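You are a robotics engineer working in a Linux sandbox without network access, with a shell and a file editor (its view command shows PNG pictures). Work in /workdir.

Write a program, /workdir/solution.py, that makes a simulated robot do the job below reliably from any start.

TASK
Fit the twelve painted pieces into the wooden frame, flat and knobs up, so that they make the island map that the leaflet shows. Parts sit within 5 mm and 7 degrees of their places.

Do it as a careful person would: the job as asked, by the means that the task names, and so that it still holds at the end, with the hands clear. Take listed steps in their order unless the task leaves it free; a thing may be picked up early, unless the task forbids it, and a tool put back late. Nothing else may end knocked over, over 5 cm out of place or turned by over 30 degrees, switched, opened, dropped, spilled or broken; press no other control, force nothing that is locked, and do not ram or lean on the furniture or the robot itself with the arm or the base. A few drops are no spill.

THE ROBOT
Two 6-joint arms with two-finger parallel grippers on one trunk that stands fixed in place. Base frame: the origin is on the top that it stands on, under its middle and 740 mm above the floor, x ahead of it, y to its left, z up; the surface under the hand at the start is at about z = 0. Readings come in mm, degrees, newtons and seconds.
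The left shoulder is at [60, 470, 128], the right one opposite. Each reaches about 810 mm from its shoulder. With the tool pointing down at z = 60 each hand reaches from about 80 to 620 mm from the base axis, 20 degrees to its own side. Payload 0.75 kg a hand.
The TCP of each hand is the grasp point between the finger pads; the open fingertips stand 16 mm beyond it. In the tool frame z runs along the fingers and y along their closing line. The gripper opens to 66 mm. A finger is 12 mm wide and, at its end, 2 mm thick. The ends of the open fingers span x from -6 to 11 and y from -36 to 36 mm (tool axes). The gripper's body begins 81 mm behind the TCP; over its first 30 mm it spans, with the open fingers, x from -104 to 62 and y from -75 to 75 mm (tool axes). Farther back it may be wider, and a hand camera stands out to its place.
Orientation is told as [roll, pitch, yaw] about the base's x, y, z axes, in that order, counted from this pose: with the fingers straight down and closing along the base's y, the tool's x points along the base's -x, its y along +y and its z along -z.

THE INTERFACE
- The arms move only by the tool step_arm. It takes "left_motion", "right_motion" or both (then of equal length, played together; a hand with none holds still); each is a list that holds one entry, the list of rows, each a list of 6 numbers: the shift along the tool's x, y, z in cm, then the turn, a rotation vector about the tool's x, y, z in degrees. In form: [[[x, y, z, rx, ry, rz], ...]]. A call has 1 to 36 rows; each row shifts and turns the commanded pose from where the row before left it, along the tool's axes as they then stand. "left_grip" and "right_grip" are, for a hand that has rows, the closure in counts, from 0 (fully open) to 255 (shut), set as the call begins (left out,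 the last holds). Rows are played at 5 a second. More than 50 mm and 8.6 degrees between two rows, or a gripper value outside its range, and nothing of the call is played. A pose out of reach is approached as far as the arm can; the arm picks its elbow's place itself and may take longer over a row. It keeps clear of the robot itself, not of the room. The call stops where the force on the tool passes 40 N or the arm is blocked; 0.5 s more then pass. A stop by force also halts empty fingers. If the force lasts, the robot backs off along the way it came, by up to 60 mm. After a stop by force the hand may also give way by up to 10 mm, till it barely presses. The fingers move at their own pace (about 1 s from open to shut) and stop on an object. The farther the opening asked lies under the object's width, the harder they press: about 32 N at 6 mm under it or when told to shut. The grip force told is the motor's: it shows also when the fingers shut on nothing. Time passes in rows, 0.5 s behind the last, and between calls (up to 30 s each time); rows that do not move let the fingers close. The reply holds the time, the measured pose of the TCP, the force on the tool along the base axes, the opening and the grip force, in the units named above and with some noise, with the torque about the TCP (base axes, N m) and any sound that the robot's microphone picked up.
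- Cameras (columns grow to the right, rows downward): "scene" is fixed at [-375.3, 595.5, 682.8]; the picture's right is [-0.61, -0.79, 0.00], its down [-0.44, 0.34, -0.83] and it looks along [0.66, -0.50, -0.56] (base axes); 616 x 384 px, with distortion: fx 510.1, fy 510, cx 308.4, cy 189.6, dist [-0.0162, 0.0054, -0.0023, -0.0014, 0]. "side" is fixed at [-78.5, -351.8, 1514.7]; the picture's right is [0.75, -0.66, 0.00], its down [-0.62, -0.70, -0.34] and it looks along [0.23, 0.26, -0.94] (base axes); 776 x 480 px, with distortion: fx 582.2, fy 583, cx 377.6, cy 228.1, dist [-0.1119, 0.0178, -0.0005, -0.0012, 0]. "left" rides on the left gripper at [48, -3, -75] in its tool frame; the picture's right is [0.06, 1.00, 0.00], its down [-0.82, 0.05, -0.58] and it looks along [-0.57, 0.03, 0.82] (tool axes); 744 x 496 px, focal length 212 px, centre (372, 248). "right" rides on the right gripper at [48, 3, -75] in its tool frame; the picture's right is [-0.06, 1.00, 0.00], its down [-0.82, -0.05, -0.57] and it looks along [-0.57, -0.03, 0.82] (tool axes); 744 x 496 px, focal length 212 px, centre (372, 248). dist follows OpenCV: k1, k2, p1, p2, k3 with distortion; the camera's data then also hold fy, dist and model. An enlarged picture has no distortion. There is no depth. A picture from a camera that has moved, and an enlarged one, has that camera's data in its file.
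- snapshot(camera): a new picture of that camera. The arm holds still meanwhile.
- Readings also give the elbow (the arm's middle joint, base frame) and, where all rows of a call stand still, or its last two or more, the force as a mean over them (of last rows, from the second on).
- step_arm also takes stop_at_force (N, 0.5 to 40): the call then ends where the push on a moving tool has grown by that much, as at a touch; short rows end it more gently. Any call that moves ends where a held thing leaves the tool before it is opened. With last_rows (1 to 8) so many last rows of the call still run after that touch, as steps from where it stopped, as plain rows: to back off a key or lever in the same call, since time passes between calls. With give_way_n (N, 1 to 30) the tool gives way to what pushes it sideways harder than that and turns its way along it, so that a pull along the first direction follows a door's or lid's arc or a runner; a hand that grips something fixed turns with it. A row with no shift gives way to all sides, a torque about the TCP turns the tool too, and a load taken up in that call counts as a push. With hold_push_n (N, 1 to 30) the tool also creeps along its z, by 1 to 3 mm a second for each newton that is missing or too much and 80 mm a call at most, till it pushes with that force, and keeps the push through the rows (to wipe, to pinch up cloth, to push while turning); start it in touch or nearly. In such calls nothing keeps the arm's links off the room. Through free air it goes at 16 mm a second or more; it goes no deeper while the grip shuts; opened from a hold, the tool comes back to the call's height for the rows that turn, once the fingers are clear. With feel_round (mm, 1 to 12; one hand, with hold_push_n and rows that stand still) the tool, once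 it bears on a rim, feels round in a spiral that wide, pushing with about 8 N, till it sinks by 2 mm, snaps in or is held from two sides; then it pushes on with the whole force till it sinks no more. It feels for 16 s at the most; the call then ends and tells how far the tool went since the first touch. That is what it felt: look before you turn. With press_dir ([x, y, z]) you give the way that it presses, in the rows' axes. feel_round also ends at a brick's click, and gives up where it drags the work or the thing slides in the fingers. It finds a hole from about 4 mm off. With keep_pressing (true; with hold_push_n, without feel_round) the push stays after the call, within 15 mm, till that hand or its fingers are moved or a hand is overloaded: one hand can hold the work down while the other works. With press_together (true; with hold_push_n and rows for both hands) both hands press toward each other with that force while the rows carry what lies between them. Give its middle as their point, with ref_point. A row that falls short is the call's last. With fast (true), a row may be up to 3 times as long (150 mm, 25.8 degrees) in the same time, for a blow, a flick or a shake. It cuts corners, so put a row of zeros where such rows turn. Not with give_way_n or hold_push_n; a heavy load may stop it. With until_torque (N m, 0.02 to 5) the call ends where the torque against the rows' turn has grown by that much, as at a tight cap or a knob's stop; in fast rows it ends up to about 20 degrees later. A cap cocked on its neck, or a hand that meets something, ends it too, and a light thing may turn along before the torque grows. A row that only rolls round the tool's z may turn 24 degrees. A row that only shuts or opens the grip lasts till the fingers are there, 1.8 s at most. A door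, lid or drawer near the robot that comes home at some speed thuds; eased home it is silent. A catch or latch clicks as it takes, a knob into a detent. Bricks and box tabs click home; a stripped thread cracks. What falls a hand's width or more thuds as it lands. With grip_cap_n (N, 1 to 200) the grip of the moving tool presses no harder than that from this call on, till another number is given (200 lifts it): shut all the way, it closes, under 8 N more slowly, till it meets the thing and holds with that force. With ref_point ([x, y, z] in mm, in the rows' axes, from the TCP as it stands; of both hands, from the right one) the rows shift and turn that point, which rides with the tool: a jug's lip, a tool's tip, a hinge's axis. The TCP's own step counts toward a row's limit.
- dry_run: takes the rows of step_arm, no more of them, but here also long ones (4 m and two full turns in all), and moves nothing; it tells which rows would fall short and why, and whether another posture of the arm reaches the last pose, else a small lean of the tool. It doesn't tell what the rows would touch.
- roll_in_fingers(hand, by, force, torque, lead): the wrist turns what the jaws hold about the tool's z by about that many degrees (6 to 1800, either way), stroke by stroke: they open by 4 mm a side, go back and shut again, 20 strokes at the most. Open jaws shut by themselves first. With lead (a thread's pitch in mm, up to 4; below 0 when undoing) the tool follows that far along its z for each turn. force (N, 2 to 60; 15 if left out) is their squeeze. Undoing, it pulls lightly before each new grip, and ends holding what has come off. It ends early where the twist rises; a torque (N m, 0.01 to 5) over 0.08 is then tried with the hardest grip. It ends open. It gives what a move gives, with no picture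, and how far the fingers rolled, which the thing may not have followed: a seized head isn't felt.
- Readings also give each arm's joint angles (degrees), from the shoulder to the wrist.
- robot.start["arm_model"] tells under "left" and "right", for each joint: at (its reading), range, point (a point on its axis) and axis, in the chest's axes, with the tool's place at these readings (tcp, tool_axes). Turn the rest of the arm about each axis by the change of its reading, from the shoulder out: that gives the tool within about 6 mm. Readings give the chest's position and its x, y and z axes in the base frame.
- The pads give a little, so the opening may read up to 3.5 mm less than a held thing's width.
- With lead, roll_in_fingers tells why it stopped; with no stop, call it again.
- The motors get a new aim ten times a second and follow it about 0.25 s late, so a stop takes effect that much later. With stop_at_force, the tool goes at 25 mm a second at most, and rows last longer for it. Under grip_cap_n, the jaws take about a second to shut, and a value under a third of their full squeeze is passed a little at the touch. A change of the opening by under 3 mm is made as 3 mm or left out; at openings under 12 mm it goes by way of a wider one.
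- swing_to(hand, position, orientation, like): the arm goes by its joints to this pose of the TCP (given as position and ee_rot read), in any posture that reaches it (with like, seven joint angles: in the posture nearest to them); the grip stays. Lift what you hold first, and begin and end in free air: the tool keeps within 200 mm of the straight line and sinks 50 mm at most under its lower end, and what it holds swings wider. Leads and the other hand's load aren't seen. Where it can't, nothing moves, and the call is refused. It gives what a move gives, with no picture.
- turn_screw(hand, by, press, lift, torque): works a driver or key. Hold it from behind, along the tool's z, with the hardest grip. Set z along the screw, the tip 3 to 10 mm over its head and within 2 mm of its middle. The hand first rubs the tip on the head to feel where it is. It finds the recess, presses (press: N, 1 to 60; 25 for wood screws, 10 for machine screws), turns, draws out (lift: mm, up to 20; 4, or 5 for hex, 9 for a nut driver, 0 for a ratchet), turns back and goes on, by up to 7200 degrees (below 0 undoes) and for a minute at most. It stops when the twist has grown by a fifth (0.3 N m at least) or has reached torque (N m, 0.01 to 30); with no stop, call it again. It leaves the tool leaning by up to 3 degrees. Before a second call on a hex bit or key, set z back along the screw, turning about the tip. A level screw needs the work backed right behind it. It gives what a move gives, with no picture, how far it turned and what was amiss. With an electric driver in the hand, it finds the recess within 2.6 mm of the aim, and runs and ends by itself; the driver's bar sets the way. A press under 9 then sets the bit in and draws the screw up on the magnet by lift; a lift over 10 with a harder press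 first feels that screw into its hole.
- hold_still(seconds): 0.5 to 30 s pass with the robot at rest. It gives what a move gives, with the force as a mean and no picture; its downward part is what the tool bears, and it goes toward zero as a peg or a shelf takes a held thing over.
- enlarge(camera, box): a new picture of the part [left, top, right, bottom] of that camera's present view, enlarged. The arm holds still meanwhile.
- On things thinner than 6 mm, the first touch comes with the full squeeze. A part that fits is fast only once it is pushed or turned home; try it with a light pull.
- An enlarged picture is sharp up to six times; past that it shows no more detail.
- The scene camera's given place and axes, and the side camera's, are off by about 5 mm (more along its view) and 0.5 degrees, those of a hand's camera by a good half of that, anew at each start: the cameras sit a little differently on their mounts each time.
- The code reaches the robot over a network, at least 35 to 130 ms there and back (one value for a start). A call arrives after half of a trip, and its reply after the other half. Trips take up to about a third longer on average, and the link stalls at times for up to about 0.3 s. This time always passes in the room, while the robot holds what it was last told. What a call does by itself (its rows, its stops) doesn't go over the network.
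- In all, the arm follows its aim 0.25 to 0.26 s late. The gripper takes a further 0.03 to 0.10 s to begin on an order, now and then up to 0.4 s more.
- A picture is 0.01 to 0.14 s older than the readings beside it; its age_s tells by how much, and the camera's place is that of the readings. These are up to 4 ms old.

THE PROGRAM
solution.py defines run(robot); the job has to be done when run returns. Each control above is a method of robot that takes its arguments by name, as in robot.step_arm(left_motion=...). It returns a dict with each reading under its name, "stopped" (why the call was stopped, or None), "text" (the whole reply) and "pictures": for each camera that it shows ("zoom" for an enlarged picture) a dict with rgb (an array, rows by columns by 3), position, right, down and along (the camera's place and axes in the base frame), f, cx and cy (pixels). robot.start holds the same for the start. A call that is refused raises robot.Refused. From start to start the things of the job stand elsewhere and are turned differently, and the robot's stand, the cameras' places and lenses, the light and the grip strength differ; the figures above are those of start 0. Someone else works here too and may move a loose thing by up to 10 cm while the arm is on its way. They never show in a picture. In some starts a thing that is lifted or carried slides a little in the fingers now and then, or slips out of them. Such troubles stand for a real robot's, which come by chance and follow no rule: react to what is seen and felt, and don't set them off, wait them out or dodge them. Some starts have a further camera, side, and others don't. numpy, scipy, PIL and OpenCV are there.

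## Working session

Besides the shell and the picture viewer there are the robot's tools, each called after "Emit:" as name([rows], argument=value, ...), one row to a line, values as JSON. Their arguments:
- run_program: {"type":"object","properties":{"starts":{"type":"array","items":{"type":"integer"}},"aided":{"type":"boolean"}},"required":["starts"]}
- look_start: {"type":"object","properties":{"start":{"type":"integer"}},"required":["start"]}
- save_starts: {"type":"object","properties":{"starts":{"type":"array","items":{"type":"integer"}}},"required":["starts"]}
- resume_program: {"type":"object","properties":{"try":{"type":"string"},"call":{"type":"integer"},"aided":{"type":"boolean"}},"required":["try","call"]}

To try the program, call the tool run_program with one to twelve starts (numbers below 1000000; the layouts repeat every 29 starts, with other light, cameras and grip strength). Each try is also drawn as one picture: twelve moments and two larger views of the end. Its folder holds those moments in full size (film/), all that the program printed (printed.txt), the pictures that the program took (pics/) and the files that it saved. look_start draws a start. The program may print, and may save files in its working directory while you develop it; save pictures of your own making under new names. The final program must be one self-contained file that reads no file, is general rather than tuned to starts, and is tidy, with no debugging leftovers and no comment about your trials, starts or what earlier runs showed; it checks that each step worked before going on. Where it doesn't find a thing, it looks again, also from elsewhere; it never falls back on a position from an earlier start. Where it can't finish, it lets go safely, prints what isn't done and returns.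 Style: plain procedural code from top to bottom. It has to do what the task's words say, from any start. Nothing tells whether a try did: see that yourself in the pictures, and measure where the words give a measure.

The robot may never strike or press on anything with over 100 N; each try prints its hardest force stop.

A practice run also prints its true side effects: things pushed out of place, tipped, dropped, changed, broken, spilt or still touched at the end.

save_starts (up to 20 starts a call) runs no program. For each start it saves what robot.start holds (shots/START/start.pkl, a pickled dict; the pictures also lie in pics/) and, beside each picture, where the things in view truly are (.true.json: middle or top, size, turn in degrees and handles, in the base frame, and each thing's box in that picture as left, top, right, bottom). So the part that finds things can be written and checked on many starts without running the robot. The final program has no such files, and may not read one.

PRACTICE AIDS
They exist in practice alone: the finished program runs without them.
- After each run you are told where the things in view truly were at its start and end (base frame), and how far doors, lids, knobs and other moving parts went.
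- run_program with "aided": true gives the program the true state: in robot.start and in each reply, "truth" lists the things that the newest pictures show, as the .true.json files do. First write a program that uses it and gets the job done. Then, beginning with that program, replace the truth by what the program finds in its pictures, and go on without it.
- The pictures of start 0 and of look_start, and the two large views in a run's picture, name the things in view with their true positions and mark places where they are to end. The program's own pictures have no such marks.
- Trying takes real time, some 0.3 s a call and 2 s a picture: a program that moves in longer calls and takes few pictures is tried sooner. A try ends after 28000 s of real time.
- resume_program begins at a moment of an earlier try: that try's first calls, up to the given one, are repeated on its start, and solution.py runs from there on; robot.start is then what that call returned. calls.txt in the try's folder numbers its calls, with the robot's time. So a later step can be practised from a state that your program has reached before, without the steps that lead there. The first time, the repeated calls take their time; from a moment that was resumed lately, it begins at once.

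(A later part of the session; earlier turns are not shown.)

```bash
cd /workdir && cat dev/d_find.py
```

```text
# ---------------------------------------------------------------- the frame and the calibration

def measure_tint(job, arm):
    """The table's colour in this camera, from the table below the parked hand."""
    picture = take_picture(job, arm)
    table = raised(grid(np.arange(190, 380, 4), np.arange(200, 520, 4) * arm.sign), 0)
    arm.tint = arm.tint * np.nanmedian(sample(picture, table), axis=(0, 1))


def match_frame(picture):
    points = grid(np.arange(-60, 680, CELL), np.arange(-450, 450, CELL))
    layers = colour_layers(picture, shift(z=RIM_TOP), points)
    return best_match(layers, points, {yaw: frame_pattern(yaw) for yaw in range(-120, -59, 3)})


def sight_frame(pictures, guess):
    """The frame's pose from its rim alone and a rough guess, or None."""
    seen = fit(pictures, rim_marks(), guess, np.array([30, 30, 20, 5, 5, 5]), (14, 9, 5, 2.5, 1.2))
    return seen if agrees(seen, 0.7, 150) else None


def find_frame(job, arm):
    """Search the table for the frame; its rough place goes to job.frame."""
    for x, y, distance in ((290, 50, 400), (290, -20, 420), (200, 30, 380), (380, 60, 380)):
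        target = (x, y * arm.sign, RIM_TOP)
        if not take_view(job, arm, target, distance, -90 * arm.sign, (15, 30)):
            continue
        pictures = look(job, arm)
        seen = sight_frame(pictures, match_frame(pictures[0])[1])
        if seen:
            job.frame = levelled(seen.pose, 0)
            return pictures, seen
    raise Trouble(f"the {arm.side} hand does not see the frame")


def find_fingertips(arm, pictures):
    """The directions in which the camera sees the corners of the open fingers."""
    picture, rays = pictures[0], []
    bright = np.max([cv2.blur(each.raw / arm.tint, (3, 3)).mean(axis=-1) for each in pictures], 0)
    for side in (-1, 1):
        corner = apply(inv(arm.given_mount), FINGERTIP * (1, side, 1))
        half = int(0.11 * picture.focal)
        first = (corner[:2] / corner[2] * picture.focal + picture.centre - half).astype(int)
        window = bright[first[1]:first[1] + 2 * half, first[0]:first[0] + 2 * half]
        rows, columns = np.nonzero(window < np.percentile(window, (3, 70)).mean())
        tip = np.argmax(-0.83 * rows - 0.55 * side * columns)
        rays.append((first + (columns[tip], rows[tip]) - picture.centre) / picture.focal)
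    arm.fingertips = np.array(rays)


def add_sighting(job, arm, picture, seen):
    """Refit both arms' joint offsets and camera mounts to all sightings of the frame."""
    covariance = seen.covariance + np.diag([0.3, 0.3, 0.3, 0.1, 0.1, 0.1]) ** 2
    arm.sightings.append((arm.joints, inv(seen.pose) @ picture.camera,
                          inv(np.linalg.cholesky(covariance))))
    spread = np.repeat([2.5, 2.5, 2.0, 3.5, 0.4], 3)

    def residuals(unknowns):
        job.frame, found = planar(*unknowns[-3:]), []
        for each, errors in zip(job.arms, unknowns[:-3].reshape(2, -1)):
            each.joint_error, each.base_error = errors[:6], errors[6:9]
            each.mount = each.given_mount @ twist(errors[9:])
            found.append(errors / spread)
            for joints, camera, weight in each.sightings:
                frame = tool_pose(each, joints) @ each.mount @ inv(camera)
                found.append(weight @ untwist(inv(frame) @ job.frame))
            if each.fingertips is not None:
                tips = apply(inv(each.mount), FINGERTIP * [(1, -1, 1), (1, 1, 1)])
                found.append((tips[:, :2] / tips[:, 2:] - each.fingertips).ravel() / 0.004)
        return np.concatenate(found)

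    first = np.r_[job.errors, job.frame[:2, 3], heading(job.frame)]
    best = least_squares(residuals, first, loss="soft_l1", f_scale=2, max_nfev=20).x
    job.errors = best[:-3]
    residuals(best)


def calibrate(job, arm):
    """Look at the frame in several postures, to learn where the hand and its camera truly are."""
    pictures, seen = find_frame(job, arm)
    add_sighting(job, arm, pictures[0], seen)
    job.wall, job.leaflet = job.frame[0, 3] + WALL_BEHIND_FRAME, job.frame @ shift(y=115)
    close_ups = [pictures[1]]
    for x, y, distance, yaw in ((60, 0, 250, 0), (85, -55, 170, 120), (85, 55, 160, 200),
                                (20, -60, 190, -110), (10, 60, 170, -40), (70, -50, 150, 40)):
        target = apply(job.frame, (-x * arm.sign, y, RIM_TOP))
        if not take_view(job, arm, target, distance, -yaw * arm.sign):
            continue
        pictures = look(job, arm)
        close_ups.append(pictures[1])
        find_fingertips(arm, close_ups)
        seen = sight_frame(pictures, job.frame)
        if seen:
            add_sighting(job, arm, pictures[0], seen)
    if len(arm.sightings) < 4:
        raise Trouble(f"the {arm.side} hand saw too little of the frame")


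def find_leaflet(job, arm):
    """Find the leaflet by its pictures of the map, so as to keep clear of it."""
    pattern, points = {0: leaflet_pattern()}, centred_grid(380, 66) + (0, 69)
    for aside, distance in ((30, 330), (110, 380), (-40, 380)):
        target = apply(job.frame, (-aside * arm.sign, 190, 60))
        if not take_view(job, arm, target, distance, heading(job.frame) + 90, (30, 45)):
            continue
        rest(job, arm)
        picture, found = take_picture(job, arm), []
        for behind, yaw in product(range(104, 220, 4), range(-10, 11, 2)):
            foot = job.frame @ planar(0, behind, yaw)
            layers = colour_layers(picture, foot @ turned("X", 90 - LEAFLET_LEAN), points)
            score, place = best_match(layers, points, pattern)
            found.append((score, foot @ shift(place[0, 3])))
        score, foot = max(found, key=lambda each: each[0])
        if score > 0.25:
            job.leaflet = foot
            return
    raise Trouble("the leaflet is not in sight")


# ---------------------------------------------------------------- finding pieces

LEANS = [turned("ZXZ", (way, lean, -way))
         for lean, step in ((0, 360), (20, 60), (38, 36)) for way in range(0, 360, step)]
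LEANING_SPREAD = np.array([8, 8, 14, 15, 15, 10])


def ground_at(job, point):
    """The height at which a piece would lie here."""
    outside = outside_by(rectangle(FRAME_HALF), apply(inv(job.frame), point)[:2])
    return FLOOR if outside < 0 else 0.0


def fit_piece(pictures, piece, guesses, spread, reach):
    """The best fit of a piece from some guesses, one of which should be within `reach`."""
    starts = list(guesses)
    for guess, marks in product(guesses, (piece.edge_marks, all_marks(piece))):
        starts.append(fit(pictures, marks, guess, spread, reach * np.array([1, 0.7, 0.45])).pose)
    return max((fit(pictures, all_marks(piece), start, spread, (1.6, 1.0, 0.7))
                for start in starts), key=lambda each: each.count)


def fit_loose(picture, piece, guess):
    """The pose of a piece that lies about, level with the guess if the picture allows it."""
    seen = fit_piece([picture], piece, [guess], np.array([8, 8, 1.5, 0.5, 0.5, 10]), 6)
    if not agrees(seen, 0.88):
        leaning = fit_piece([picture], piece, [guess], LEANING_SPREAD, 6)
        if agrees(leaning, max(0.8, seen.share + 0.05)):
            if tilt(leaning.pose) > 4.5 or not agrees(seen, 0.76):
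                seen = leaning
    return seen.pose if agrees(seen, 0.76) else None


def fit_fallen(picture, piece, middles):
    """The best fit of a piece that may lean any way, with its top near one of these points."""
    points, matches = centred_grid(75, 75), []
    for middle, lean in product(middles, LEANS):
        plane = shift(*middle) @ lean
        score, place = best_match(colour_layers(picture, plane, points), points, piece.patterns)
        matches.append((-score, plane @ place @ shift(z=-THICKNESS)))
    guesses = [guess for _, guess in by_cost(matches)[:5]]
    return fit_piece([picture], piece, guesses, LEANING_SPREAD, 6)


def identify(job, picture, near):
    """Tell which loose piece a close picture shows near this point, and note its pose."""
    ground, points = ground_at(job, near), centred_grid(75, 75) + near[:2]
    layers = colour_layers(picture, shift(z=ground + THICKNESS), points)
    matches = [(*best_match(layers, points, piece.patterns), piece)
               for piece in job.pieces if piece.seat is None]
    _, place, piece = max(matches, key=lambda each: each[0])
    seen = fit_loose(picture, piece, shift(z=ground) @ place)
    if seen is not None:
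        piece.pose = seen


def candidates(job, picture):
    """The points at which a picture shows something like a missing piece, the likeliest first."""
    points = grid(np.arange(-170, job.wall + 60, CELL), np.arange(-780, 780, CELL))
    layers = colour_layers(picture, shift(z=THICKNESS), points)
    eye = picture.camera[:3, 3]
    painted = (layers[..., 0] < -0.12) & (layers[..., 3] > 0.1)
    painted &= norm(points - eye[:2], axis=-1) < 1.6 * eye[2]
    patches = cv2.morphologyEx(painted.astype(np.uint8), cv2.MORPH_CLOSE, np.ones((5, 5)))
    found = []
    for left, top, width, height, area in cv2.connectedComponentsWithStats(patches)[2][1:]:
        middle = raised(points[top + height // 2, left + width // 2], THICKNESS)
        if area < 50 or leaflet_distance(job, np.linspace(eye, middle, 30)).min() <= 0:
            continue
        window = np.s_[max(top - 17, 0):top + height + 17, max(left - 17, 0):left + width + 17]
        if min(layers[window].shape[:2]) < 34:
            continue
        for piece in missing(job):
            score, place = best_match(layers[window], points[window], piece.patterns)
            top_middle = raised(place[:2, 3], THICKNESS)
            z = ground_at(job, top_middle)
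            x, y, _ = top_middle + (eye - top_middle) * z / (eye[2] - THICKNESS)
            if score > 0.45:
                found.append((score, np.array([x, y, z])))
    return [point for _, point in sorted(found, key=lambda each: -each[0])]


def spot_pieces(job, arm):
    """Note where the missing pieces lie that the camera sees from here; returns its picture."""
    rest(job, arm)
    whole, tried = take_picture(job, arm), []
    for point in candidates(job, whole):
        known = [piece.pose[:3, 3] for piece in loose(job)]
        known += [apply(job.frame, piece.seat[:3, 3]) for piece in seated(job)]
        if missing(job) and all(norm(point[:2] - at[:2]) > 20 for at in known + tried):
            tried.append(point)
            identify(job, close_up(job, arm, whole, point), point)
    return whole


def loose(job):
    return [piece for piece in job.pieces if piece.pose is not None]


def seated(job):
    return [piece for piece in job.pieces if piece.seat is not None]


def missing(job):
    return [piece for piece in job.pieces if piece.pose is None and piece.seat is None]


def astray_on_frame(job):
    return [piece for piece in loose(job) if ground_at(job, piece.pose[:3, 3])]


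def search_near(job, piece):
    """Look from several sides where a piece was lost: it may have been moved, or have fallen
    and lean on something."""
    x, y = piece.last_near
    around = raised(grid(*[(-45, 0, 45)] * 2).reshape(-1, 2) + (x, y), FLOOR + 2 * THICKNESS)
    for yaw, arm in product((0, 100, -100), job.arms):
        if piece.pose is not None or y * arm.sign < -60:
            continue
        if take_view(job, arm, (x, y, 0), 270, -yaw * arm.sign):
            whole = spot_pieces(job, arm)
            if piece.pose is None:
                top = apply(fit_fallen(whole, piece, around).pose, (0, 0, THICKNESS))
                seen = fit_fallen(close_up(job, arm, whole, top), piece, [top])
                piece.pose = seen.pose if agrees(seen, 0.76) else None


def survey(job):
    """Look for the missing pieces all over the table, and then again from other sides."""
    first = ((150, 60), (40, 260), (175, 320), (315, 340), (455, 360), (590, 390))
    again = ((480, 560), (240, 560), (480, 420), (230, 380), (480, 280), (150, 220), (260, 70))
    signs = (1, -1) if job.arms[0].joints[0] < -30 else (-1, 1)
    views = [(x, y * sign, 320, 0) for sign in signs for x, y in first]
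    views += [(x, y * sign, 300, 90) for sign in (-1, 1) for x, y in again]
    for x, y, distance, yaw in views:
        if not missing(job):
            return
        arm = job.arms[0] if y > 0 else job.arms[1]
        if take_view(job, arm, (x, y, 0), distance, -yaw * arm.sign):
            spot_pieces(job, arm)
```

```bash
cd /workdir && cat dev/e_job.py
```

```text
# ---------------------------------------------------------------- planning

def grasp_pose(yaw, pitch):
    """The tool's pose in the axes of a piece that it holds by the knob."""
    return shift(z=18.5 + 0.1 * abs(pitch)) @ downward(yaw, pitch) @ shift(z=-10)


GRASPS = [(grasp_pose(yaw, pitch), (pitch / 12) ** 2)
          for pitch in (0, 12, -12, 24, -24, 36) for yaw in range(0, 360, 10)]


def lifted(place):
    """Where a piece is carried above this place, and away from an arm's base or the pole."""
    above = levelled(place, max(CARRY_HEIGHT, place[2, 3] + 35))
    for foot, distance in ((SHOULDER, 160), (SHOULDER * (1, -1, 1), 160), (np.zeros(3), 110)):
        out = place[:2, 3] - foot[:2]
        above[:2, 3] += out * max(distance / norm(out) - 1, 0)
    return above


def home_of(piece):
    return shift(*piece.knob, FLOOR)


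def awkwardness(job, arm, place, grasp):
    """The cost of working at a piece's place with this grasp; infinite without room for it."""
    room = np.inf
    for tool in (place @ grasp, lifted(place) @ grasp):
        room = min(room, clearance(job, arm, tool) - MARGIN)
        if room < 3:
            return np.inf
    return 20 / room + (joints_for(arm, tool)[5] / 150) ** 2


def ranked_grasps(job, place, to_fit=None):
    """(cost, arm, grasp) for all ways to hold a piece at this place, the best first. For
    fitting, the camera should be on the side of the frame's middle and the elbow well bent."""
    found = []
    for arm, (grasp, cost) in product(job.arms, GRASPS):
        cost += awkwardness(job, arm, place, grasp)
        if to_fit is not None:
            cost += norm(to_fit.knob + 60 * grasp[:2, 0]) / 60
            cost += (max(75 - joints_for(arm, place @ grasp)[2], 0) / 12) ** 2
            cost += sum(3 for used in to_fit.failed_grasps if used[:3, 0] @ grasp[:3, 0] > 0.8)
        found.append((cost, arm, grasp))
    return by_cost(found)


def tray_gaps(job, piece, places):
    """The room that a piece would have at these poses in the frame, to the rim and all in it."""
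    outlines = laid_out(piece.outline, places)
    gaps = [-outside_by(rectangle(FRAME_HALF - RIM_WIDTH), outlines).max(-1)]
    gaps += [separation(outlines, laid_out(other.outline, other.seat)) for other in seated(job)]
    gaps += [separation(outlines, laid_out(other.outline, inv(job.frame) @ other.pose))
             for other in astray_on_frame(job) if other is not piece]
    return np.min(gaps, axis=0)


def free_spots(job, piece):
    """Poses on the table and on the frame's bare floor where a piece can be put down."""
    points = grid(np.arange(50, 460, 20), np.arange(-400, 401, 20)).reshape(-1, 2)
    spots = np.array([shift(*point, ground_at(job, (*point, 0))) for point in points])
    spots = spots[(norm(points, axis=1) > 100) & (leaflet_distance(job, spots[:, :3, 3]) > 60)]
    spots = np.concatenate([spots @ turned("Z", yaw) for yaw in range(0, 360, 30)])
    outlines = laid_out(piece.outline, spots)
    beside_frame = separation(outlines, laid_out(rectangle(FRAME_HALF), job.frame)) > 10
    free = beside_frame | (tray_gaps(job, piece, inv(job.frame) @ spots) > 6)
    for other in loose(job):
        if other is not piece:
            free &= separation(outlines, laid_out(other.outline, other.pose)) > 15
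    return spots[free]


def relays(job, piece, picks, fits):
    """Some ways to get a piece to its place with a stop on the way."""
    spots, found = free_spots(job, piece), []
    for (pick_cost, arm, grasp), (fit_cost, taker, regrasp) in product(picks, fits):
        stretch = np.array([norm((spots @ each @ shift(z=-HAND))[:, :3, 3] - hand.shoulder, axis=1)
                            for hand, each in ((arm, grasp), (taker, regrasp))])
        for spot in spots[np.argsort(np.abs(stretch - 400).max(axis=0))[:24:4]]:
            cost = awkwardness(job, arm, spot, grasp) + awkwardness(job, taker, spot, regrasp)
            found.append((pick_cost + fit_cost + cost + RELAY_COST / 2, arm, grasp, spot))
    return found


def moves_for(job, piece):
    """(cost, arm, grasp, spot) for a piece's next move, the best first: straight into the frame,
    with no spot, or to a spot from where the other hand or another grasp gets it there."""
    fits = ranked_grasps(job, job.frame @ home_of(piece), piece)
    direct = by_cost((cost + awkwardness(job, arm, piece.pose, grasp), arm, grasp, None)
                     for cost, arm, grasp in fits)
    easy = [move for move in direct if move[0] < fits[0][0] + RELAY_COST]
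    yield from easy
    picks, fits = ranked_grasps(job, piece.pose)[:45], fits[:45]
    for first in range(3):
        some = relays(job, piece, picks[first::3], fits[::len(fits) // 16 + 1])
        yield from by_cost(direct[len(easy):] + some)


def plan(job, piece):
    """(arm, grasp, spot) for the best move whose pick-up the robot says it can make."""
    refused = set()
    for _, arm, grasp, spot in moves_for(job, piece):
        if (arm.side, id(grasp)) not in refused:
            turn_to(job, arm)
            if route(job, arm, lifted(piece.pose) @ grasp, [piece.pose @ grasp]):
                return arm, grasp, spot
            refused.add((arm.side, id(grasp)))
    raise Trouble(f"neither hand gets {piece.name} to its place")


def entry_of(job, piece):
    """The pose near its place at which a piece drops into the frame most easily, and the room
    that it has there."""
    steps = np.arange(-5, 5.1, 0.2)
    shifts = np.array([shift(x, y) for x, y in product(steps, steps)])
    places = np.concatenate([shifts @ home_of(piece) @ turned("Z", yaw)
                             for yaw in np.arange(-2, 2.1, 0.5)])
    gaps = tray_gaps(job, piece, places)
    astray = norm(places[:, :2, 3] - piece.knob, axis=1) + 100 * np.abs(places[:, 1, 0])
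    best = np.argmax(np.minimum(gaps, 2.5) - 0.05 * astray)
    return places[best], gaps[best]


# ---------------------------------------------------------------- measuring at the frame

def holds_knob(arm):
    return 7 < arm.gap < 17


def see_hold(arm, pictures):
    """Measure how the piece sits in the fingers and blank it out of the pictures; returns
    whether it was seen there."""
    piece, tool = arm.piece, tool_pose(arm)
    for swing in (0, 12, -12, 25, -25):
        guess = tool @ shift(z=10) @ turned("Y", swing) @ shift(z=-10) @ arm.hold
        seen = fit_piece(pictures, piece, [guess], np.array([3, 3, 3, 4, 4, 6]), 4)
        if agrees(seen, 0.6):
            arm.hold = inv(tool) @ seen.pose
            corners = np.r_[raised(piece.outline, -1), raised(piece.outline, THICKNESS + 1)]
            for picture in pictures:
                shadow = project(picture, apply(seen.pose, corners)).astype(np.float32)
                blank_out(picture, cv2.convexHull(shadow)[:, 0])
            return True
    return False


def check_hold(job, arm):
    """Pictures past the held piece, after making sure of how it is held."""
    pictures = look(job, arm, tool_pose(arm) @ arm.hold)
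    if not (holds_knob(arm) and see_hold(arm, pictures)):
        raise Trouble(f"{arm.piece.name} is not held by its knob")
    return pictures


def see_tray(job, pictures):
    """The frame's pose; the seats of the pieces in it are brought up to date. In a direction
    in which little of the rim shows, the pieces tell where the frame is."""
    rim = fit(pictures, rim_marks(), job.frame, np.array([2, 2, 0.7, 0.2, 0.2, 0.7]),
              (6, 3.5, 2, 1.2))
    if not agrees(rim, 0.4, 60):
        raise Trouble("the frame is not where it was")
    tray, found = rim.pose, []
    for piece in seated(job):
        seen = fit(pictures, all_marks(piece), tray @ piece.seat,
                   np.array([1.5, 1.5, 0, 0, 0, 1.5]), (3.5, 2, 1.2, 0.7))
        if agrees(seen, 0.6):
            found.append((piece, seen.pose))
    if found:
        drift = np.median([(inv(tray) @ place - piece.seat)[:2, 3] for piece, place in found], 0)
        middle = np.mean([piece.seat[:3, 3] for piece, _ in found], axis=0) + (0, 0, THICKNESS)
        slopes = np.c_[np.eye(3), np.radians(np.cross(middle, np.eye(3)))][:2]
        doubt = slopes @ rim.covariance @ slopes.T + 0.3 ** 2 * np.eye(2)
        tray = tray @ twist(rim.covariance @ slopes.T @ np.linalg.solve(doubt, drift))
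    for piece, place in found:
        piece.seat = levelled(inv(tray) @ place, FLOOR)
    job.frame = levelled(tray, 0)
    return tray


def see_work(job, arm):
    """Measure the held piece and the frame; returns the frame's pose as seen from here."""
    return see_tray(job, check_hold(job, arm))


def highest_corner(piece, place):
    """How far the underside of a piece with this pose in the frame rises above the floor."""
    return apply(place, raised(piece.outline, 0))[:, 2].max() - FLOOR


def lies_home(piece, seat):
    """Whether a piece with this pose in the frame lies flat at its place."""
    return (tilt(seat) < 4.5 and highest_corner(piece, seat) < 4.5
            and norm(seat[:2, 3] - piece.knob) < 4.5 and abs(heading(seat)) < 5)


def inspect(job, arm, piece):
    """Check that a piece lies flat at its place; one that does not counts as loose again."""
    guess, piece.seat = piece.seat, None
    piece.last_near = (job.frame @ guess)[:2, 3]
    pictures = look(job, arm, job.frame @ guess)
    tray = see_tray(job, pictures)
    seen = fit_piece(pictures[1:], piece, [tray @ guess], np.array([4, 4, 5, 8, 8, 6]), 4)
    if not agrees(seen, 0.6):
        return
    if lies_home(piece, inv(tray) @ seen.pose):
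        flat = fit(pictures[1:], all_marks(piece), tray @ levelled(inv(tray) @ seen.pose, FLOOR),
                   np.array([2, 2, 0.5, 0.3, 0.3, 2]), (1.5, 1.0, 0.7))
        piece.seat = levelled(inv(tray) @ flat.pose, FLOOR)
    else:
        piece.pose = seen.pose


def review(job):
    """Inspect every piece in the frame."""
    for arm in job.arms:
        half = [piece for piece in seated(job) if piece.knob[0] * arm.sign < 0]
        middle = apply(job.frame, (-50 * arm.sign, 0, RIM_TOP))
        if half and not take_view(job, arm, middle, 200, 0):
            raise Trouble(f"the {arm.side} hand has no view of the frame")
        for piece in half:
            inspect(job, arm, piece)


# ---------------------------------------------------------------- handling pieces

def find_again(job, arm, piece, grasp):
    """Look at a piece from just above; returns whether it still lies about where it was."""
    expected = piece.pose
    travel(job, arm, lifted(expected) @ grasp, WIDE)
    picture = look(job, arm, expected)[1]
    piece.pose, piece.last_near = fit_loose(picture, piece, expected), expected[:2, 3]
    if piece.pose is None:
        identify(job, picture, expected[:3, 3])
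    if piece.pose is None or norm(untwist(inv(expected) @ piece.pose)) > 12:
        return False
    if piece.paint_marks is None:
        piece.paint_marks = learn_paint_marks(picture, piece, piece.pose)
    return True


def pick(job, arm, piece, grasp):
    place, piece.pose = piece.pose, None
    goal = place @ grasp
    move_straight(job, arm, shift(z=12) @ goal, AJAR)
    settle(job, arm, goal, 1.0, above=10)
    if not lined_up(arm, goal, 2.5, 10) or sink(job, arm, goal[2, 3]) > 4:
        raise Trouble(f"the {arm.side} hand does not get to {piece.name}")
    rest(job, arm, SHUT)
    arm.piece, arm.hold = piece, inv(tool_pose(arm)) @ place
    move_straight(job, arm, lifted(place) @ grasp)
    check_hold(job, arm)


def let_go(job, arm):
    """Open the fingers and draw them up; returns where the piece was left."""
    tool = tool_pose(arm)
    place, arm.piece = tool @ arm.hold, None
    rest(job, arm, AJAR)
    move_straight(job, arm, shift(*(lifted(place) - place)[:3, 3]) @ tool)
    rest(job, arm, WIDE)
    return place


def put_down(job, arm, spot):
    piece = arm.piece
    travel(job, arm, lifted(spot) @ inv(arm.hold))
    see_hold(arm, look(job, arm, tool_pose(arm) @ arm.hold))
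    goal = spot @ inv(arm.hold)
    move_straight(job, arm, shift(z=HOVER + 3) @ goal)
    settle(job, arm, goal, 1.5, above=HOVER)
    sink(job, arm, goal[2, 3] - 0.5)
    piece.pose = levelled(let_go(job, arm), spot[2, 3])


def dip_into_gap(job, arm):
    """Line the held piece up with its gap and lower it half way in; returns the frame's pose,
    or None if the piece caught on an edge."""
    piece = arm.piece
    for attempt in range(6):
        tray = see_work(job, arm)
        entry, room = entry_of(job, piece)
        slack = np.clip(0.35 * room, 0.25, 0.8)
        goal = tray @ shift(z=ENTRY) @ entry @ inv(arm.hold)
        if attempt and lined_up(arm, goal, 1.4 * slack, HOVER - ENTRY):
            break
        settle(job, arm, goal, slack, above=HOVER - ENTRY)
    sink(job, arm, goal[2, 3] - ENTRY + DIP)
    tray = see_work(job, arm)
    reached = inv(tray) @ tool_pose(arm) @ arm.hold
    return tray if highest_corner(piece, reached) < THICKNESS - 1.5 else None


def slide_home(job, arm, tray):
    """Slide the dipped piece to its place and lower it; returns whether it came to the floor."""
    goal = tray @ shift(*arm.piece.packing) @ home_of(arm.piece) @ inv(arm.hold)
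    extra_lead = arm.extra_lead
    settle(job, arm, goal, 0.35, above=DIP - 1, tries=6)
    arm.extra_lead = extra_lead
    return sink(job, arm, goal[2, 3] - 0.5) < 3


def fit_in(job, arm):
    """Carry the held piece to the frame and leave it at its place."""
    piece = arm.piece
    travel(job, arm, lifted(job.frame @ home_of(piece)) @ inv(arm.hold))
    see_work(job, arm)
    for _ in range(4):
        over_gap = job.frame @ shift(z=HOVER + 3) @ entry_of(job, piece)[0]
        move_straight(job, arm, over_gap @ inv(arm.hold))
        tray = dip_into_gap(job, arm)
        if tray is not None and slide_home(job, arm, tray):
            break
    else:
        raise Trouble(f"{piece.name} does not go into its gap")
    piece.seat = levelled(inv(tray) @ let_go(job, arm), FLOOR)
    inspect(job, arm, piece)
    if piece.seat is None:
        raise Trouble(f"{piece.name} does not lie flat at its place")


def free_hand(job, arm):
    """Lift the hand clear of whatever it was at, and put down what it still holds."""
    tool, piece = tool_pose(arm), arm.piece
    if tool[2, 3] < CARRY_HEIGHT + 15:
        move_straight(job, arm, shift(z=CARRY_HEIGHT + 25 - tool[2, 3]) @ tool)
    if arm.halted:
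        take_command(job, arm)
    if piece is None:
        return
    if arm.gap < 3:
        piece.last_near, arm.piece = tool[:2, 3], None
        return
    spots = free_spots(job, piece)
    for spot in spots[np.argsort(norm(spots[:, :2, 3] - piece.last_near, axis=1))]:
        grasp = inv(arm.hold)
        if (awkwardness(job, arm, spot, grasp) < 2
                and route(job, arm, lifted(spot) @ grasp, [spot @ grasp])):
            put_down(job, arm, spot)
            return
    raise Trouble(f"no spot to put {piece.name} down")


# ---------------------------------------------------------------- the job

def begin(robot):
    return SimpleNamespace(
        robot=robot, arms=[make_arm(robot.start, "left", 1), make_arm(robot.start, "right", -1)],
        pieces=[make_piece(index) for index in ORDER],
        frame=None, leaflet=None, wall=np.inf, errors=np.zeros(30),
        ready=False,    # the arms' errors, the frame's place and the leaflet's are known
        upset=True,     # the hands and the frame have to be seen to before the next move
        vain_surveys=0, done=False)


def take_stock(job):
    """Free the hands and learn how things stand, at the beginning and after any trouble."""
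    for arm in job.arms:
        free_hand(job, arm)
    if job.ready:
        find_frame(job, job.arms[0])
        return
    for arm in job.arms:
        park(job, arm)
    for arm in job.arms:
        if len(arm.sightings) < 4:
            measure_tint(job, arm)
            calibrate(job, arm)
    find_leaflet(job, job.arms[1])
    job.ready = True


def make_room(job, piece):
    """If a piece's gap is too narrow, count the neighbour most in its way as loose again."""
    if seated(job) and entry_of(job, piece)[1] < 0:
        wanted = laid_out(piece.outline, shift(*piece.packing) @ home_of(piece))
        gaps = [separation(wanted, laid_out(other.outline, other.seat)) for other in seated(job)]
        other = seated(job)[np.argmin(gaps)]
        other.pose, other.seat = job.frame @ other.seat, None


def move_piece(job, piece):
    """One move of a piece: into the frame, or to a spot on its way there."""
    arm, grasp, spot = plan(job, piece)
    piece.failed_grasps.append(grasp)
    if find_again(job, arm, piece, grasp):
        pick(job, arm, piece, grasp)
        if spot is None:
            fit_in(job, arm)
        else:
            put_down(job, arm, spot)
    piece.failed_grasps.pop()


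def next_step(job):
    """Move the first loose piece on; when none is left, make sure that all lie in place."""
    if job.upset:
        take_stock(job)
    for piece in missing(job):
        if piece.last_near is not None:
            search_near(job, piece)
    if missing(job) and (job.vain_surveys < 2 or not loose(job)):
        survey(job)
        job.vain_surveys += bool(missing(job))
    if job.upset and not (missing(job) or astray_on_frame(job)):
        review(job)
    if job.upset and loose(job):
        make_room(job, loose(job)[0])
    job.upset = False
    if loose(job):
        move_piece(job, loose(job)[0])
    elif not missing(job):
        review(job)
        job.done = len(seated(job)) == len(job.pieces)


def attempt(job, step, *arguments):
    """Run a step; returns whether it went without trouble. A picture or a posture that gives
    no usable numbers counts as trouble too."""
    try:
        step(job, *arguments)
    except (Trouble, job.robot.Refused, ValueError, cv2.error) as trouble:
        print(f"Trouble: {trouble}")
        job.upset = True
        return False
    return True


def run(robot):
    job, troubles = begin(robot), 0
    for _ in range(MOST_STEPS):
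        troubles += not attempt(job, next_step)
        if job.done or troubles == MOST_TROUBLES or job.vain_surveys == MOST_VAIN_SURVEYS:
            break
    for arm in job.arms:
        attempt(job, free_hand, arm)
        attempt(job, park, arm)
    undone = [piece.name for piece in job.pieces if piece.seat is None]
    if job.done:
        print("All twelve pieces lie in place.")
    else:
        print("Not fitted: " + ", ".join(undone) if undone else "The last check was not made.")
```

```bash
cd /workdir && cat dev/learnv.py dev/zs.py dev/trayset.py dev/ed.py dev/tail.py; ls dev; grep -n "EDGE_CONTRASTS\|hues" dev/final_v1.py; sed -n '/^def make_piece/,/^def all_marks/p' dev/final_v1.py
```

```text
import sys;sys.path.insert(0,'/workdir/dev')
from replay import *
from show import *
from types import SimpleNamespace
m=load('/workdir/dev/clean.py');np.set_printoptions(precision=2,suppress=True,linewidth=200)
idx=int(sys.argv[1]);piece=m.make_piece(idx);ims=[]
for f in sorted(glob.glob('/tmp/learn_*.pkl')):
    for n,i,p,body in pickle.load(open(f,'rb')):
        if i!=idx: continue
        p=SimpleNamespace(**dict(p,rgb=p['rgb'].astype(np.float32)))
        r=m.fit([p],piece.edge_marks,body,np.array([8,8,1.5,.5,.5,10]),(1.6,1,.7));r2=m.fit([p],piece.edge_marks,body,np.array([8,8,8,.5,.5,10]),(1.6,1,.7,.7))
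        print(f[11:-4],body[:3,3],r.count,round(r.share,2),np.sqrt(np.diag(r.covariance)),'free z',r2.pose[2,3].round(2),r2.count)
        im=(np.nan_to_num(p.rgb)*170).clip(0,255).astype(np.uint8).copy()
        off,seen,found,_=m.edge_offsets(p,piece.edge_marks,body,.7)
        for q,s,fo,o in zip(m.project(p,m.apply(body,piece.edge_marks[:,:3])),seen,found,off):
            if s: cv2.circle(im,tuple(int(v) for v in q.round()),1,(0,0,255) if fo and abs(o)<.4 else (255,0,0),-1)
        cv2.putText(im,f[11:-4],(5,20),0,.6,(255,255,255),2);ims.append(im)
save('a.png',tile(ims[2:8],2))
print([(i,len(m.make_piece(i).edge_marks)) for i in range(12)])
import sys,re,numpy as np
from collections import defaultdict
def nums(s): return [float(x) for x in re.findall(r'-?\d+\.?\d*(?:e[-+]\d+)?',s)]
A=defaultdict(list);B=defaultdict(list)
for d in sys.argv[1:]:
    fresh=False;a={};b={}
    for l in open(d+'/verbose.txt'):
        t=l.split('] ',1)[-1]
        if t.startswith('dipped'): fresh=True
        elif t.startswith('lies_home'):
            v=nums(t);(a if fresh else b)[int(v[0])]=(v[3],v[5]);fresh=False
    for p in a: A[p].append(a[p])
    for p in b: B[p].append(b[p])
np.set_printoptions(precision=1,suppress=True,linewidth=200)
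for p in sorted(A):
    a,b=np.array(A[p]),np.array(B[p]);print(p,'close z',a[:,0].mean().round(1),a[:,0].std().round(1),np.sort(a[:,0])[-3:],'tilt',np.sort(a[:,1])[-3:],' review z',b[:,0].mean().round(1),b[:,0].std().round(1),np.sort(b[:,0])[[0,-3,-2,-1]],'tilt',np.sort(b[:,1])[-3:])
import sys;sys.path.insert(0,'/workdir/dev')
from replay import *
m=load(sys.argv[1]+'/solution.py');out=[];learn=[]
P=lambda p:dict(rgb=p.rgb.astype(np.float16),camera=p.camera,focal=p.focal,centre=p.centre)
f=m.see_tray
def g(job,pics):
    rec=dict(n=m._N[0],pics=[P(p) for p in pics],frame=job.frame.copy(),seats=[(p.index,p.seat.copy(),p.paint_marks) for p in m.seated(job)],held=[a.piece.index for a in job.arms if a.piece],res=None);out.append(rec)
    rec['res']=f(job,pics);return rec['res']
m.see_tray=g
h=m.learn_paint_marks
def k(pic,piece,body): learn.append((m._N[0],piece.index,P(pic),body));return h(pic,piece,body)
m.learn_paint_marks=k
replay(sys.argv[1],int(sys.argv[2]) if len(sys.argv)>2 else None,m)
pickle.dump(out,open('/tmp/tray_'+os.path.basename(sys.argv[1])+'.pkl','wb'));pickle.dump(learn,open('/tmp/learn_'+os.path.basename(sys.argv[1])+'.pkl','wb'));print(sys.argv[1],len(out),len(learn))
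def sub(name, *pairs):
    p=f'/workdir/dev/{name}.py'; s=open(p).read()
    for old,new in zip(pairs[::2],pairs[1::2]):
        if isinstance(old,tuple):
            i=s.index(old[0]); j=s.index(old[1],i) if old[1] else len(s); s=s[:i]+new+s[j:]
        else:
            assert s.count(old)==1,(name,s.count(old),old); s=s.replace(old,new)
    open(p,'w').write(s)


# ================= development only
import pickle as _pickle, time as _time, traceback as _tb, functools as _ft
np.set_printoptions(linewidth=200, suppress=True, precision=2)
_CALLS = []; _N = [0]; _T0 = _time.time(); _JOB = [None]; _VERB = []
def log(*a): _VERB.append(f'[{_N[0]} {_time.time()-_T0:.0f}s] ' + ' '.join(str(np.round(x, 2)) if isinstance(x, (float, np.ndarray)) else str(x) for x in a))
class _Rec:
    def __init__(s, robot): s._r = robot; s.start = robot.start; s.Refused = robot.Refused; _CALLS.append(('start', {}, _strip(robot.start)))
    def __getattr__(s, name):
        def call(**kw):
            _N[0] += 1
            try: r = getattr(s._r, name)(**kw)
            except s.Refused as e: _CALLS.append((name, kw, str(e))); raise
            _CALLS.append((name, kw, _strip(r)))
            if name != 'dry_run' and (r.get('stopped') or 'reach' in r.get('text', '') or 'short' in r.get('text', '') or 'clear' in r.get('text', '') or 'sound' in r.get('text', '').lower()): log('TEXT', [l for l in r['text'].split('\n') if not l.startswith(('left_', 'right_', 'time', 'chest'))])
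            return r
        return call
def _strip(r):
    r = dict(r); r['pictures'] = {k: {a: b for a, b in p.items() if a != 'rgb'} for k, p in r.get('pictures', {}).items()}; return r
def _wrap(name, after=None, before=None):
    f = globals()[name]
    def g(*a, **k):
        n = _N[0]
        if before: before(*a, **k)
        try: r = f(*a, **k)
        except Trouble as e: log(name, 'TROUBLE', e); raise
        if after: after(r, _N[0] - n, *a, **k)
        return r
    globals()[name] = g
def pp(T): return None if T is None else np.r_[T[:3, 3], heading(T), tilt(T)].round(2)
def ps(s): return None if s is None else (pp(s.pose), int(s.count), round(float(s.share), 2))
_wrap('begin', lambda r, n, *a: _JOB.__setitem__(0, r))
_wrap('match_frame', lambda r, n, *a: log('match_frame', r[0], pp(r[1])))
_wrap('sight_frame', lambda r, n, *a: log('sight_frame', ps(r), r and np.sqrt(np.diag(r.covariance))))
_wrap('calibrate', lambda r, n, job, arm: log('calibrated', arm.side, job.errors.reshape(2, -1), pp(job.frame), arm.tint, '\n', np.array([untwist(inv(tool_pose(arm, j) @ arm.mount @ inv(c)) @ job.frame) for j, c, w in arm.sightings])))
_wrap('find_leaflet', lambda r, n, job, arm: log('leaflet', pp(job.leaflet @ shift(y=96.5))))
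_wrap('candidates', lambda r, n, *a: log('cands', len(r)))
_wrap('in_reach', lambda r, n, job, arm, path: r or log('DRY', _CALLS[-1][2]['text'][:150]))
_wrap('find_again', lambda r, n, job, arm, piece, g: r or log('MOVED', piece.index, pp(piece.pose)))
_wrap('attempt', lambda r, n, *a: r or log('ATTEMPT FAILED'))
_wrap('fit_loose', lambda r, n, pics, piece, g: log('fit_loose', piece.index, pp(r)))
_wrap('settle', lambda r, n, job, arm, goal, slack, above, **k: log('settle', lined_up(arm, goal, slack, above), n, slack, miss_after_sink(arm, goal), tool_pose(arm)[2, 3] - goal[2, 3] - above))
_wrap('sink', lambda r, n, job, arm, z, *a: log('sink', n, r, _CALLS[-1][2].get(arm.side + '_force')))
def _gr(g): return round(float(np.degrees(np.arctan2(-g[1, 0], -g[0, 0])))), round(float(np.degrees(np.arcsin(-g[2, 0]))))
_wrap('plan', lambda r, n, job, piece: log('=== plan', piece.index, r[0].side, _gr(r[1]), 'bend', round(joints_for(r[0], job.frame @ home_of(piece) @ r[1])[2]), pp(r[2])))
_wrap('fit_piece', lambda r, n, pics, piece, *a: log('  fit_piece', piece.index, ps(r)))
for _n in ('fit_in', 'put_down', 'review', 'take_stock', 'next_step'): _wrap(_n)
_wrap('fit_fallen', lambda r, n, pic, piece, m: log('fit_fallen', piece.index, len(m), ps(r)))
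_wrap('survey', lambda r, n, job, *a: report(job))
_wrap('see_hold', lambda r, n, arm, pics: log('hold' if r else 'NOHOLD', arm.gap, untwist(arm.hold @ _G[0])))
_G = [None]
_wrap('pick', before=lambda job, arm, piece, grasp: _G.__setitem__(0, grasp))
_wrap('see_tray', lambda r, n, job, pics: log('tray', pp(r)))
def _off(piece, T): return np.r_[T[:2, 3] - piece.knob, T[2, 3] - FLOOR, heading(T), tilt(T)]
_wrap('see_work', lambda r, n, job, arm: log('piece in tray', _off(arm.piece, inv(r) @ tool_pose(arm) @ arm.hold)))
_wrap('entry_of', lambda r, n, job, piece: log('entry', _off(piece, r[0]), r[1]))
_wrap('dip_into_gap', lambda r, n, job, arm: log('dipped' if r is not None else 'CAUGHT', n))
_wrap('lies_home', lambda r, n, piece, seat: log('lies_home', piece.index, r, _off(piece, seat), 'packed', piece.packing))
_wrap('inspect', lambda r, n, job, arm, piece: log('seats', [(p.index, _off(p, p.seat)[[0, 1, 3]].round(1).tolist()) for p in job.pieces if p.seat is not None]))
_wrap('learn_paint_marks', lambda r, n, pic, piece, b: log('paint marks', len(r), len(piece.edge_marks)))
def report(job):
    for p in job.pieces:
        if p.pose is not None: log(p.index, apply(p.pose, [*(p.outline.max(0) + p.outline.min(0)) / 2, 0]), heading(p.pose))
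#EXTRA
_run = run
def run(robot):
    if 'left' not in robot.start.get('pictures', {}):
        robot.start = dict(robot.hold_still(seconds=1)); robot.start['pictures'] = {c: robot.snapshot(camera=c)['pictures'][c] for c in ('left', 'right')}
    try: _run(_Rec(robot))
    except Exception: log(_tb.format_exc()); print(_tb.format_exc()[-600:])
    finally:
        log('end', 'sim time', [c[2].get('time') for c in _CALLS if isinstance(c[2], dict) and 'time' in c[2]][-1])
        if type(robot).__name__ != 'Replay':
            _pickle.dump(_CALLS, open('calls.pkl', 'wb')); open('verbose.txt', 'w').write('\n'.join(_VERB) + '\n')
a_head.py
an2.py
an4.py
an5.py
an6.py
b_arm.py
ba1.py
ba2.py
ba3.py
brief.py
build.py
c_see.py
clean.py
cmap.py
col.py
crowd.py
d_find.py
drop.py
e_job.py
ed.py
exp1.py
exp2.py
final_v1.py
fpics.py
fr1.py
geo.py
joints.py
leaf.py
leanset.py
learnv.py
lf2.py
lib0.py
loose.py
mont.py
mosaic.npy
mosaic.py
obs1.pkl
obs2.pkl
obs3.pkl
ov.py
ovl.py
paint.txt
paint2.txt
pics.py
plans.py
probe.py
reach.py
replay.py
rimq.py
rimset.py
rimt.py
rimt2.py
rimv.py
rooms.py
seeds.npy
seeds2.npy
show.py
slides.py
stats.py
tail.py
tips.py
trays.py
trayset.py
truth.py
vis0.py
voro.py
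zs.py
729:    """Two hues, the shade against the surroundings, and their sum of squares, over a grid."""
def make_piece(index):
    cut = cell_outline(index, WOOD_INSET)
    moments = cv2.moments(cut.astype(np.float32))
    knob = np.array([moments["m10"], moments["m01"]]) / moments["m00"]
    points, normals = outline_points(cell_outline(index, PAINT_INSET), 2.5)
    letters = letters_at(np.array([points - 1.5 * normals, points + 1.5 * normals]))
    blue, green = (np.isin(letters, list(kinds)).all(axis=0) for kinds in ("~-o", ",^="))
    contrasts = np.where(blue[:, None], (-1, 1, 0), (-1, 2, -1))
    return SimpleNamespace(
        index=index, name=f"piece {index % 4 + 1} of row {index // 4 + 1}",
        knob=knob, outline=cut - knob, packing=PACKING[index],
        patterns={yaw: piece_pattern(knob, cut - knob, yaw) for yaw in range(0, 360, 8)},
        edge_marks=make_marks(points - knob, THICKNESS, normals, contrasts)[blue | green],
        paint_marks=None,   # edges within the painting, taken from the first close look
        pose=None,          # where it was last seen lying loose
        seat=None,          # its pose in the frame, once it is fitted
        last_near=None,     # where to look for it first when it is lost
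        failed_grasps=[],
    )


def all_marks(piece):
```

```bash
cd /workdir && sed -n '/^MAP = /,/split/p' dev/final_v1.py
```

```text
MAP = """
~~~~~~~~~~~~~~~~~~~~~~~~~~~~~~~~~~~~~~~~~~~~~~~~~~~~~~~~~~~~~~~~~~~~~~~~
~~~~~~~~~~~~~~~~~~~~~~~~~~~~~~~~~~~~~~~~~~~~~~~~~~~~~~~~~~~~~~~~~~~~~~~~
~~~~~~*~~~~~~~~~~~~~~~~~~~~~--~~~~~~~~~~~~~~~~~~~~~~~~~~~~~~~~~~~~~~~~~~
~~~~~**~~~~~~~~~~~~~~~~~~~-------~~~~~~~~~~~~~~~~~~~~~~~~~~~~~~~pp~~~~~~
~~~~~***~~~~~~~~~~~~~~-------------~~~~~~~~~~~~~~~~~~~~~~~~~~~~pppppp~~~
~~~~****~~~~~~~~~----------......----~~~~~~~~~~~~~~~~~~~~~~~~~~pppppp~~~
~~~~****~~~~~~~~--------...........----~~~~~~~~~~~~~~~~~~~~~~~~pppppp~~~
~~~~rr**~~~~~~~-----.................------~~~~~~~~~~~~~~~~~~~~pppppp~~~
~~rrrrrr~~~~~~---..........,,,,,,,.....----~~~~~~~~~~~~~~~~~~~~ppp~~~~~~
~~~rrrr~~~~~~~---..........,,,,,,,,,....---~~~~~~~~~~~~~~~~~~~~~~~~~~~~~
~~~~~~~~~~~~~---....,,,,..,,,,,,,,,,,*...--~~~~~~~~~~~~~~~~~~~~~~~~~~~~~
~~~~~~~~~~~~~---...,,,,,,,,,,,*,,,,,***...-----------~~~~~~~~~~~~~~~~~~~
~~~~~~~~~~~~---...,,,,,,,,,,,**,,,,AAAAA,..**....-------~~~~~~~~~~~~~~~~
~~~~~~~~~~~~--...,,,,,,,,,,,,AAA,,,AAAAA,,.**........------~~~~~~~~~~~~~
~~~~~~~~~~~---...,,,,,,,,,,,AAAAA,AAAAAAA,AAAA,,,........--~~~~~~~~~~~~~
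~~~~~~~~~~~--...,,,,,,,,,,,AAAAAAAAAAAAAAAAAAAA,,*,,,.....--~~~~~~~~~~~~
~~~~~~~~~~~--..,,,,,,,,,,,,AAAAAAAA*AAA,,AAAAAA,,**,,,,,...-~~~~~~~~~~~~
~~~~~~~~~~~--..,,,,,^,,,^,AAAAAAAAAAAA,,AAAAAAAAAAAA,,,,....---~~~~~~~~~
~~~~~~~~~~---...,,,,^,,,^^,,,,,,,,AAAAA,AAAAAAAAAAAA,,,,,....----~~~~~~~
~~~~~~~~~---....,,,^^,,^^^,,,,,,,,AAAAA,,,,,,,,AAAAAA,,,,,......--~~~~~~
~~~~~~~~---....,,,,,^,,^^^,,,,,,AAAAAAAA,,,,,,,AAAAAA,,,,,,,.....--~~~~~
~~~~~~~---....,,^,,,^^,^^^,,,,,,AAAAAAAA,,,,,,,AAAAAAA,,,,,,,....--~~~~~
~~~~~~---...,,,,^,,,^^,^^,,,,,,,,,,,,,,,,,,,,,,A,,,,,,,,,,,,,,...---~~~~
~~~~~~--...,,,,,,,,,,,,^^,,,,,,,,,,,,,,,,,,,,,,,,,,,,,,,,,,,,,...---~~~~
~~~~~~--...,,,,,,^,,,,,,,,,,,,,,,,,,,,,,,,,,,,=,,,,,,,,,,,,,,,...---~~~~
~~~~~~--...,,,,^^^^,,^,,,,,,,oooo,,,,,,,,,,=====,,,,,,rr,,,,,,...---~~~~
~~~~~~~~...,,,^^^^^,,^^,,,,,,oooooo,,,,,,,=======,,,,rrrr,,,,,...---~~~~
~~~~~~~-...,,,^^^,,,,^^^,,,,oooooooooo,,,===========,rrrr,,,,,...---~~~~
~~~~~~~--...,,,^^^,,,,^^^,,ooooooooooo,,=============**rr,,,,,,..---~~~~
~~~~~~~--...,,,^^^,,,,^^^^,ooooooooooo,,=============****,,,,,,,----~~~~
~~~~~~~---...,,,^^^^,,,,,,,,oooooooooo,,=============****,,,,,,..--~~~~~
~~~~~~~~---...,,^^^^,,,,,,,,,oooooooo,,==============****,,,,,...--~~~~~
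~~~~~~~~~--...,,^^^,,,,,,,,,,ooooo,,,,,===============**=,,,,,...--~~~~~
~~~~~~~~~---..,,,^^,,,,,,,,,,,,,,o,,,,,==================,,,,,...---~~~~
~~~~~~~~~~--...,,,,,,,,,,,,,,,,,,o,,,,,,=================,,,,,,...--~~~~
~~~~~~~~~~--...,,,,,,,^,,,,,,,,,,o,,,,,,================,,,,,,....--~~~~
~~~~~~~~~~--....,,,,,,^^,,,,,,,,oo,,,,,,,===============,,,,,,....--~~~~
~~~~~~~~~~---....,,,,,^^^,,,,,,oo,,,,,,,,,============,,,,,,.....---~~~~
~~~~~~~~~~~----...,,,,,^^,,,,,,o,,,,,,,,,,,======,,,,,,,,,......---~~~~~
~~~~~~~~~~~~----...,,,,,,,,,,,o,,,,,,,,,,,,,====,,,,,,,.......---~~~~~~~
~~~~~~~~~~~~~~---...,,,,,,,,,,o,,,,,,,,,,,,,,==,,..........---~~~~~~~~~~
~~~~~~~~~~~~~~~--....,,,,,,,,,oo,,,,,,,,,,,,,...........----~~~~~~~~~~~~
~~~~~~~~~~~~~~~---.....,,,,,,,,o,,,,,,,.......--..-----~~--~~~~~~~~~~~~~
~~~~~~~~~~~~~~~~----....,,,,,,,,o,,,,........-------~~~~~~~~~~~~~~~~~~~~
~~~~~~~~~~~~~~~~~----....,,,,,,,oo......----------~~~~~~~~~~~~~~~==~~~~~
~~~~~~~~~~~~~~~~~~----....,,,,,,o.....-----~~~~~~~~~~~~~~~~~~~~~~==~~~~~
~~~~~~~~~~~~~~~~~~~~---.......,oo..-----~~~~~~~~~~~~~~~~~~~~~~~~===~~~~~
~~~~r~~r~~r~~~~~~~~~~---.....---------~~~~~~~~~~~~~~~~~~~~~~~~~=======~~
~~~rrrrrrrr~~~~~~~~~~~---------~---~~~~~~~~~~~~~~~~~~~~~~~~~~~~~~==~~~~~
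~~rrrrrrrr~~~~~~~~~~~~~--------~~~~~~~~~~~~~~~~~~~~~~~~~~~~~~~~~~==~~~~~
~~rr~rr~rr~~~~~~~~~~~~~~----~~~~~~~~~~~~~~~~~~~~~~~~~~~~~~~~~~~~~~~~~~~~
~~~~~~~~~~~~~~~~~~~~~~~~~~~~~~~~~~~~~~~~~~~~~~~~~~~~~~~~~~~~~~~~~~~~~~~~
~~~~~~~~~~~~~~~~~~~~~~~~~~~~~~~~~~~~~~~~~~~~~~~~~~~~~~~~~~~~~~~~~~~~~~~~
~~~~~~~~~~~~~~~~~~~~~~~~~~~~~~~~~~~~~~~~~~~~~~~~~~~~~~~~~~~~~~~~~~~~~~~~
""".split()
```

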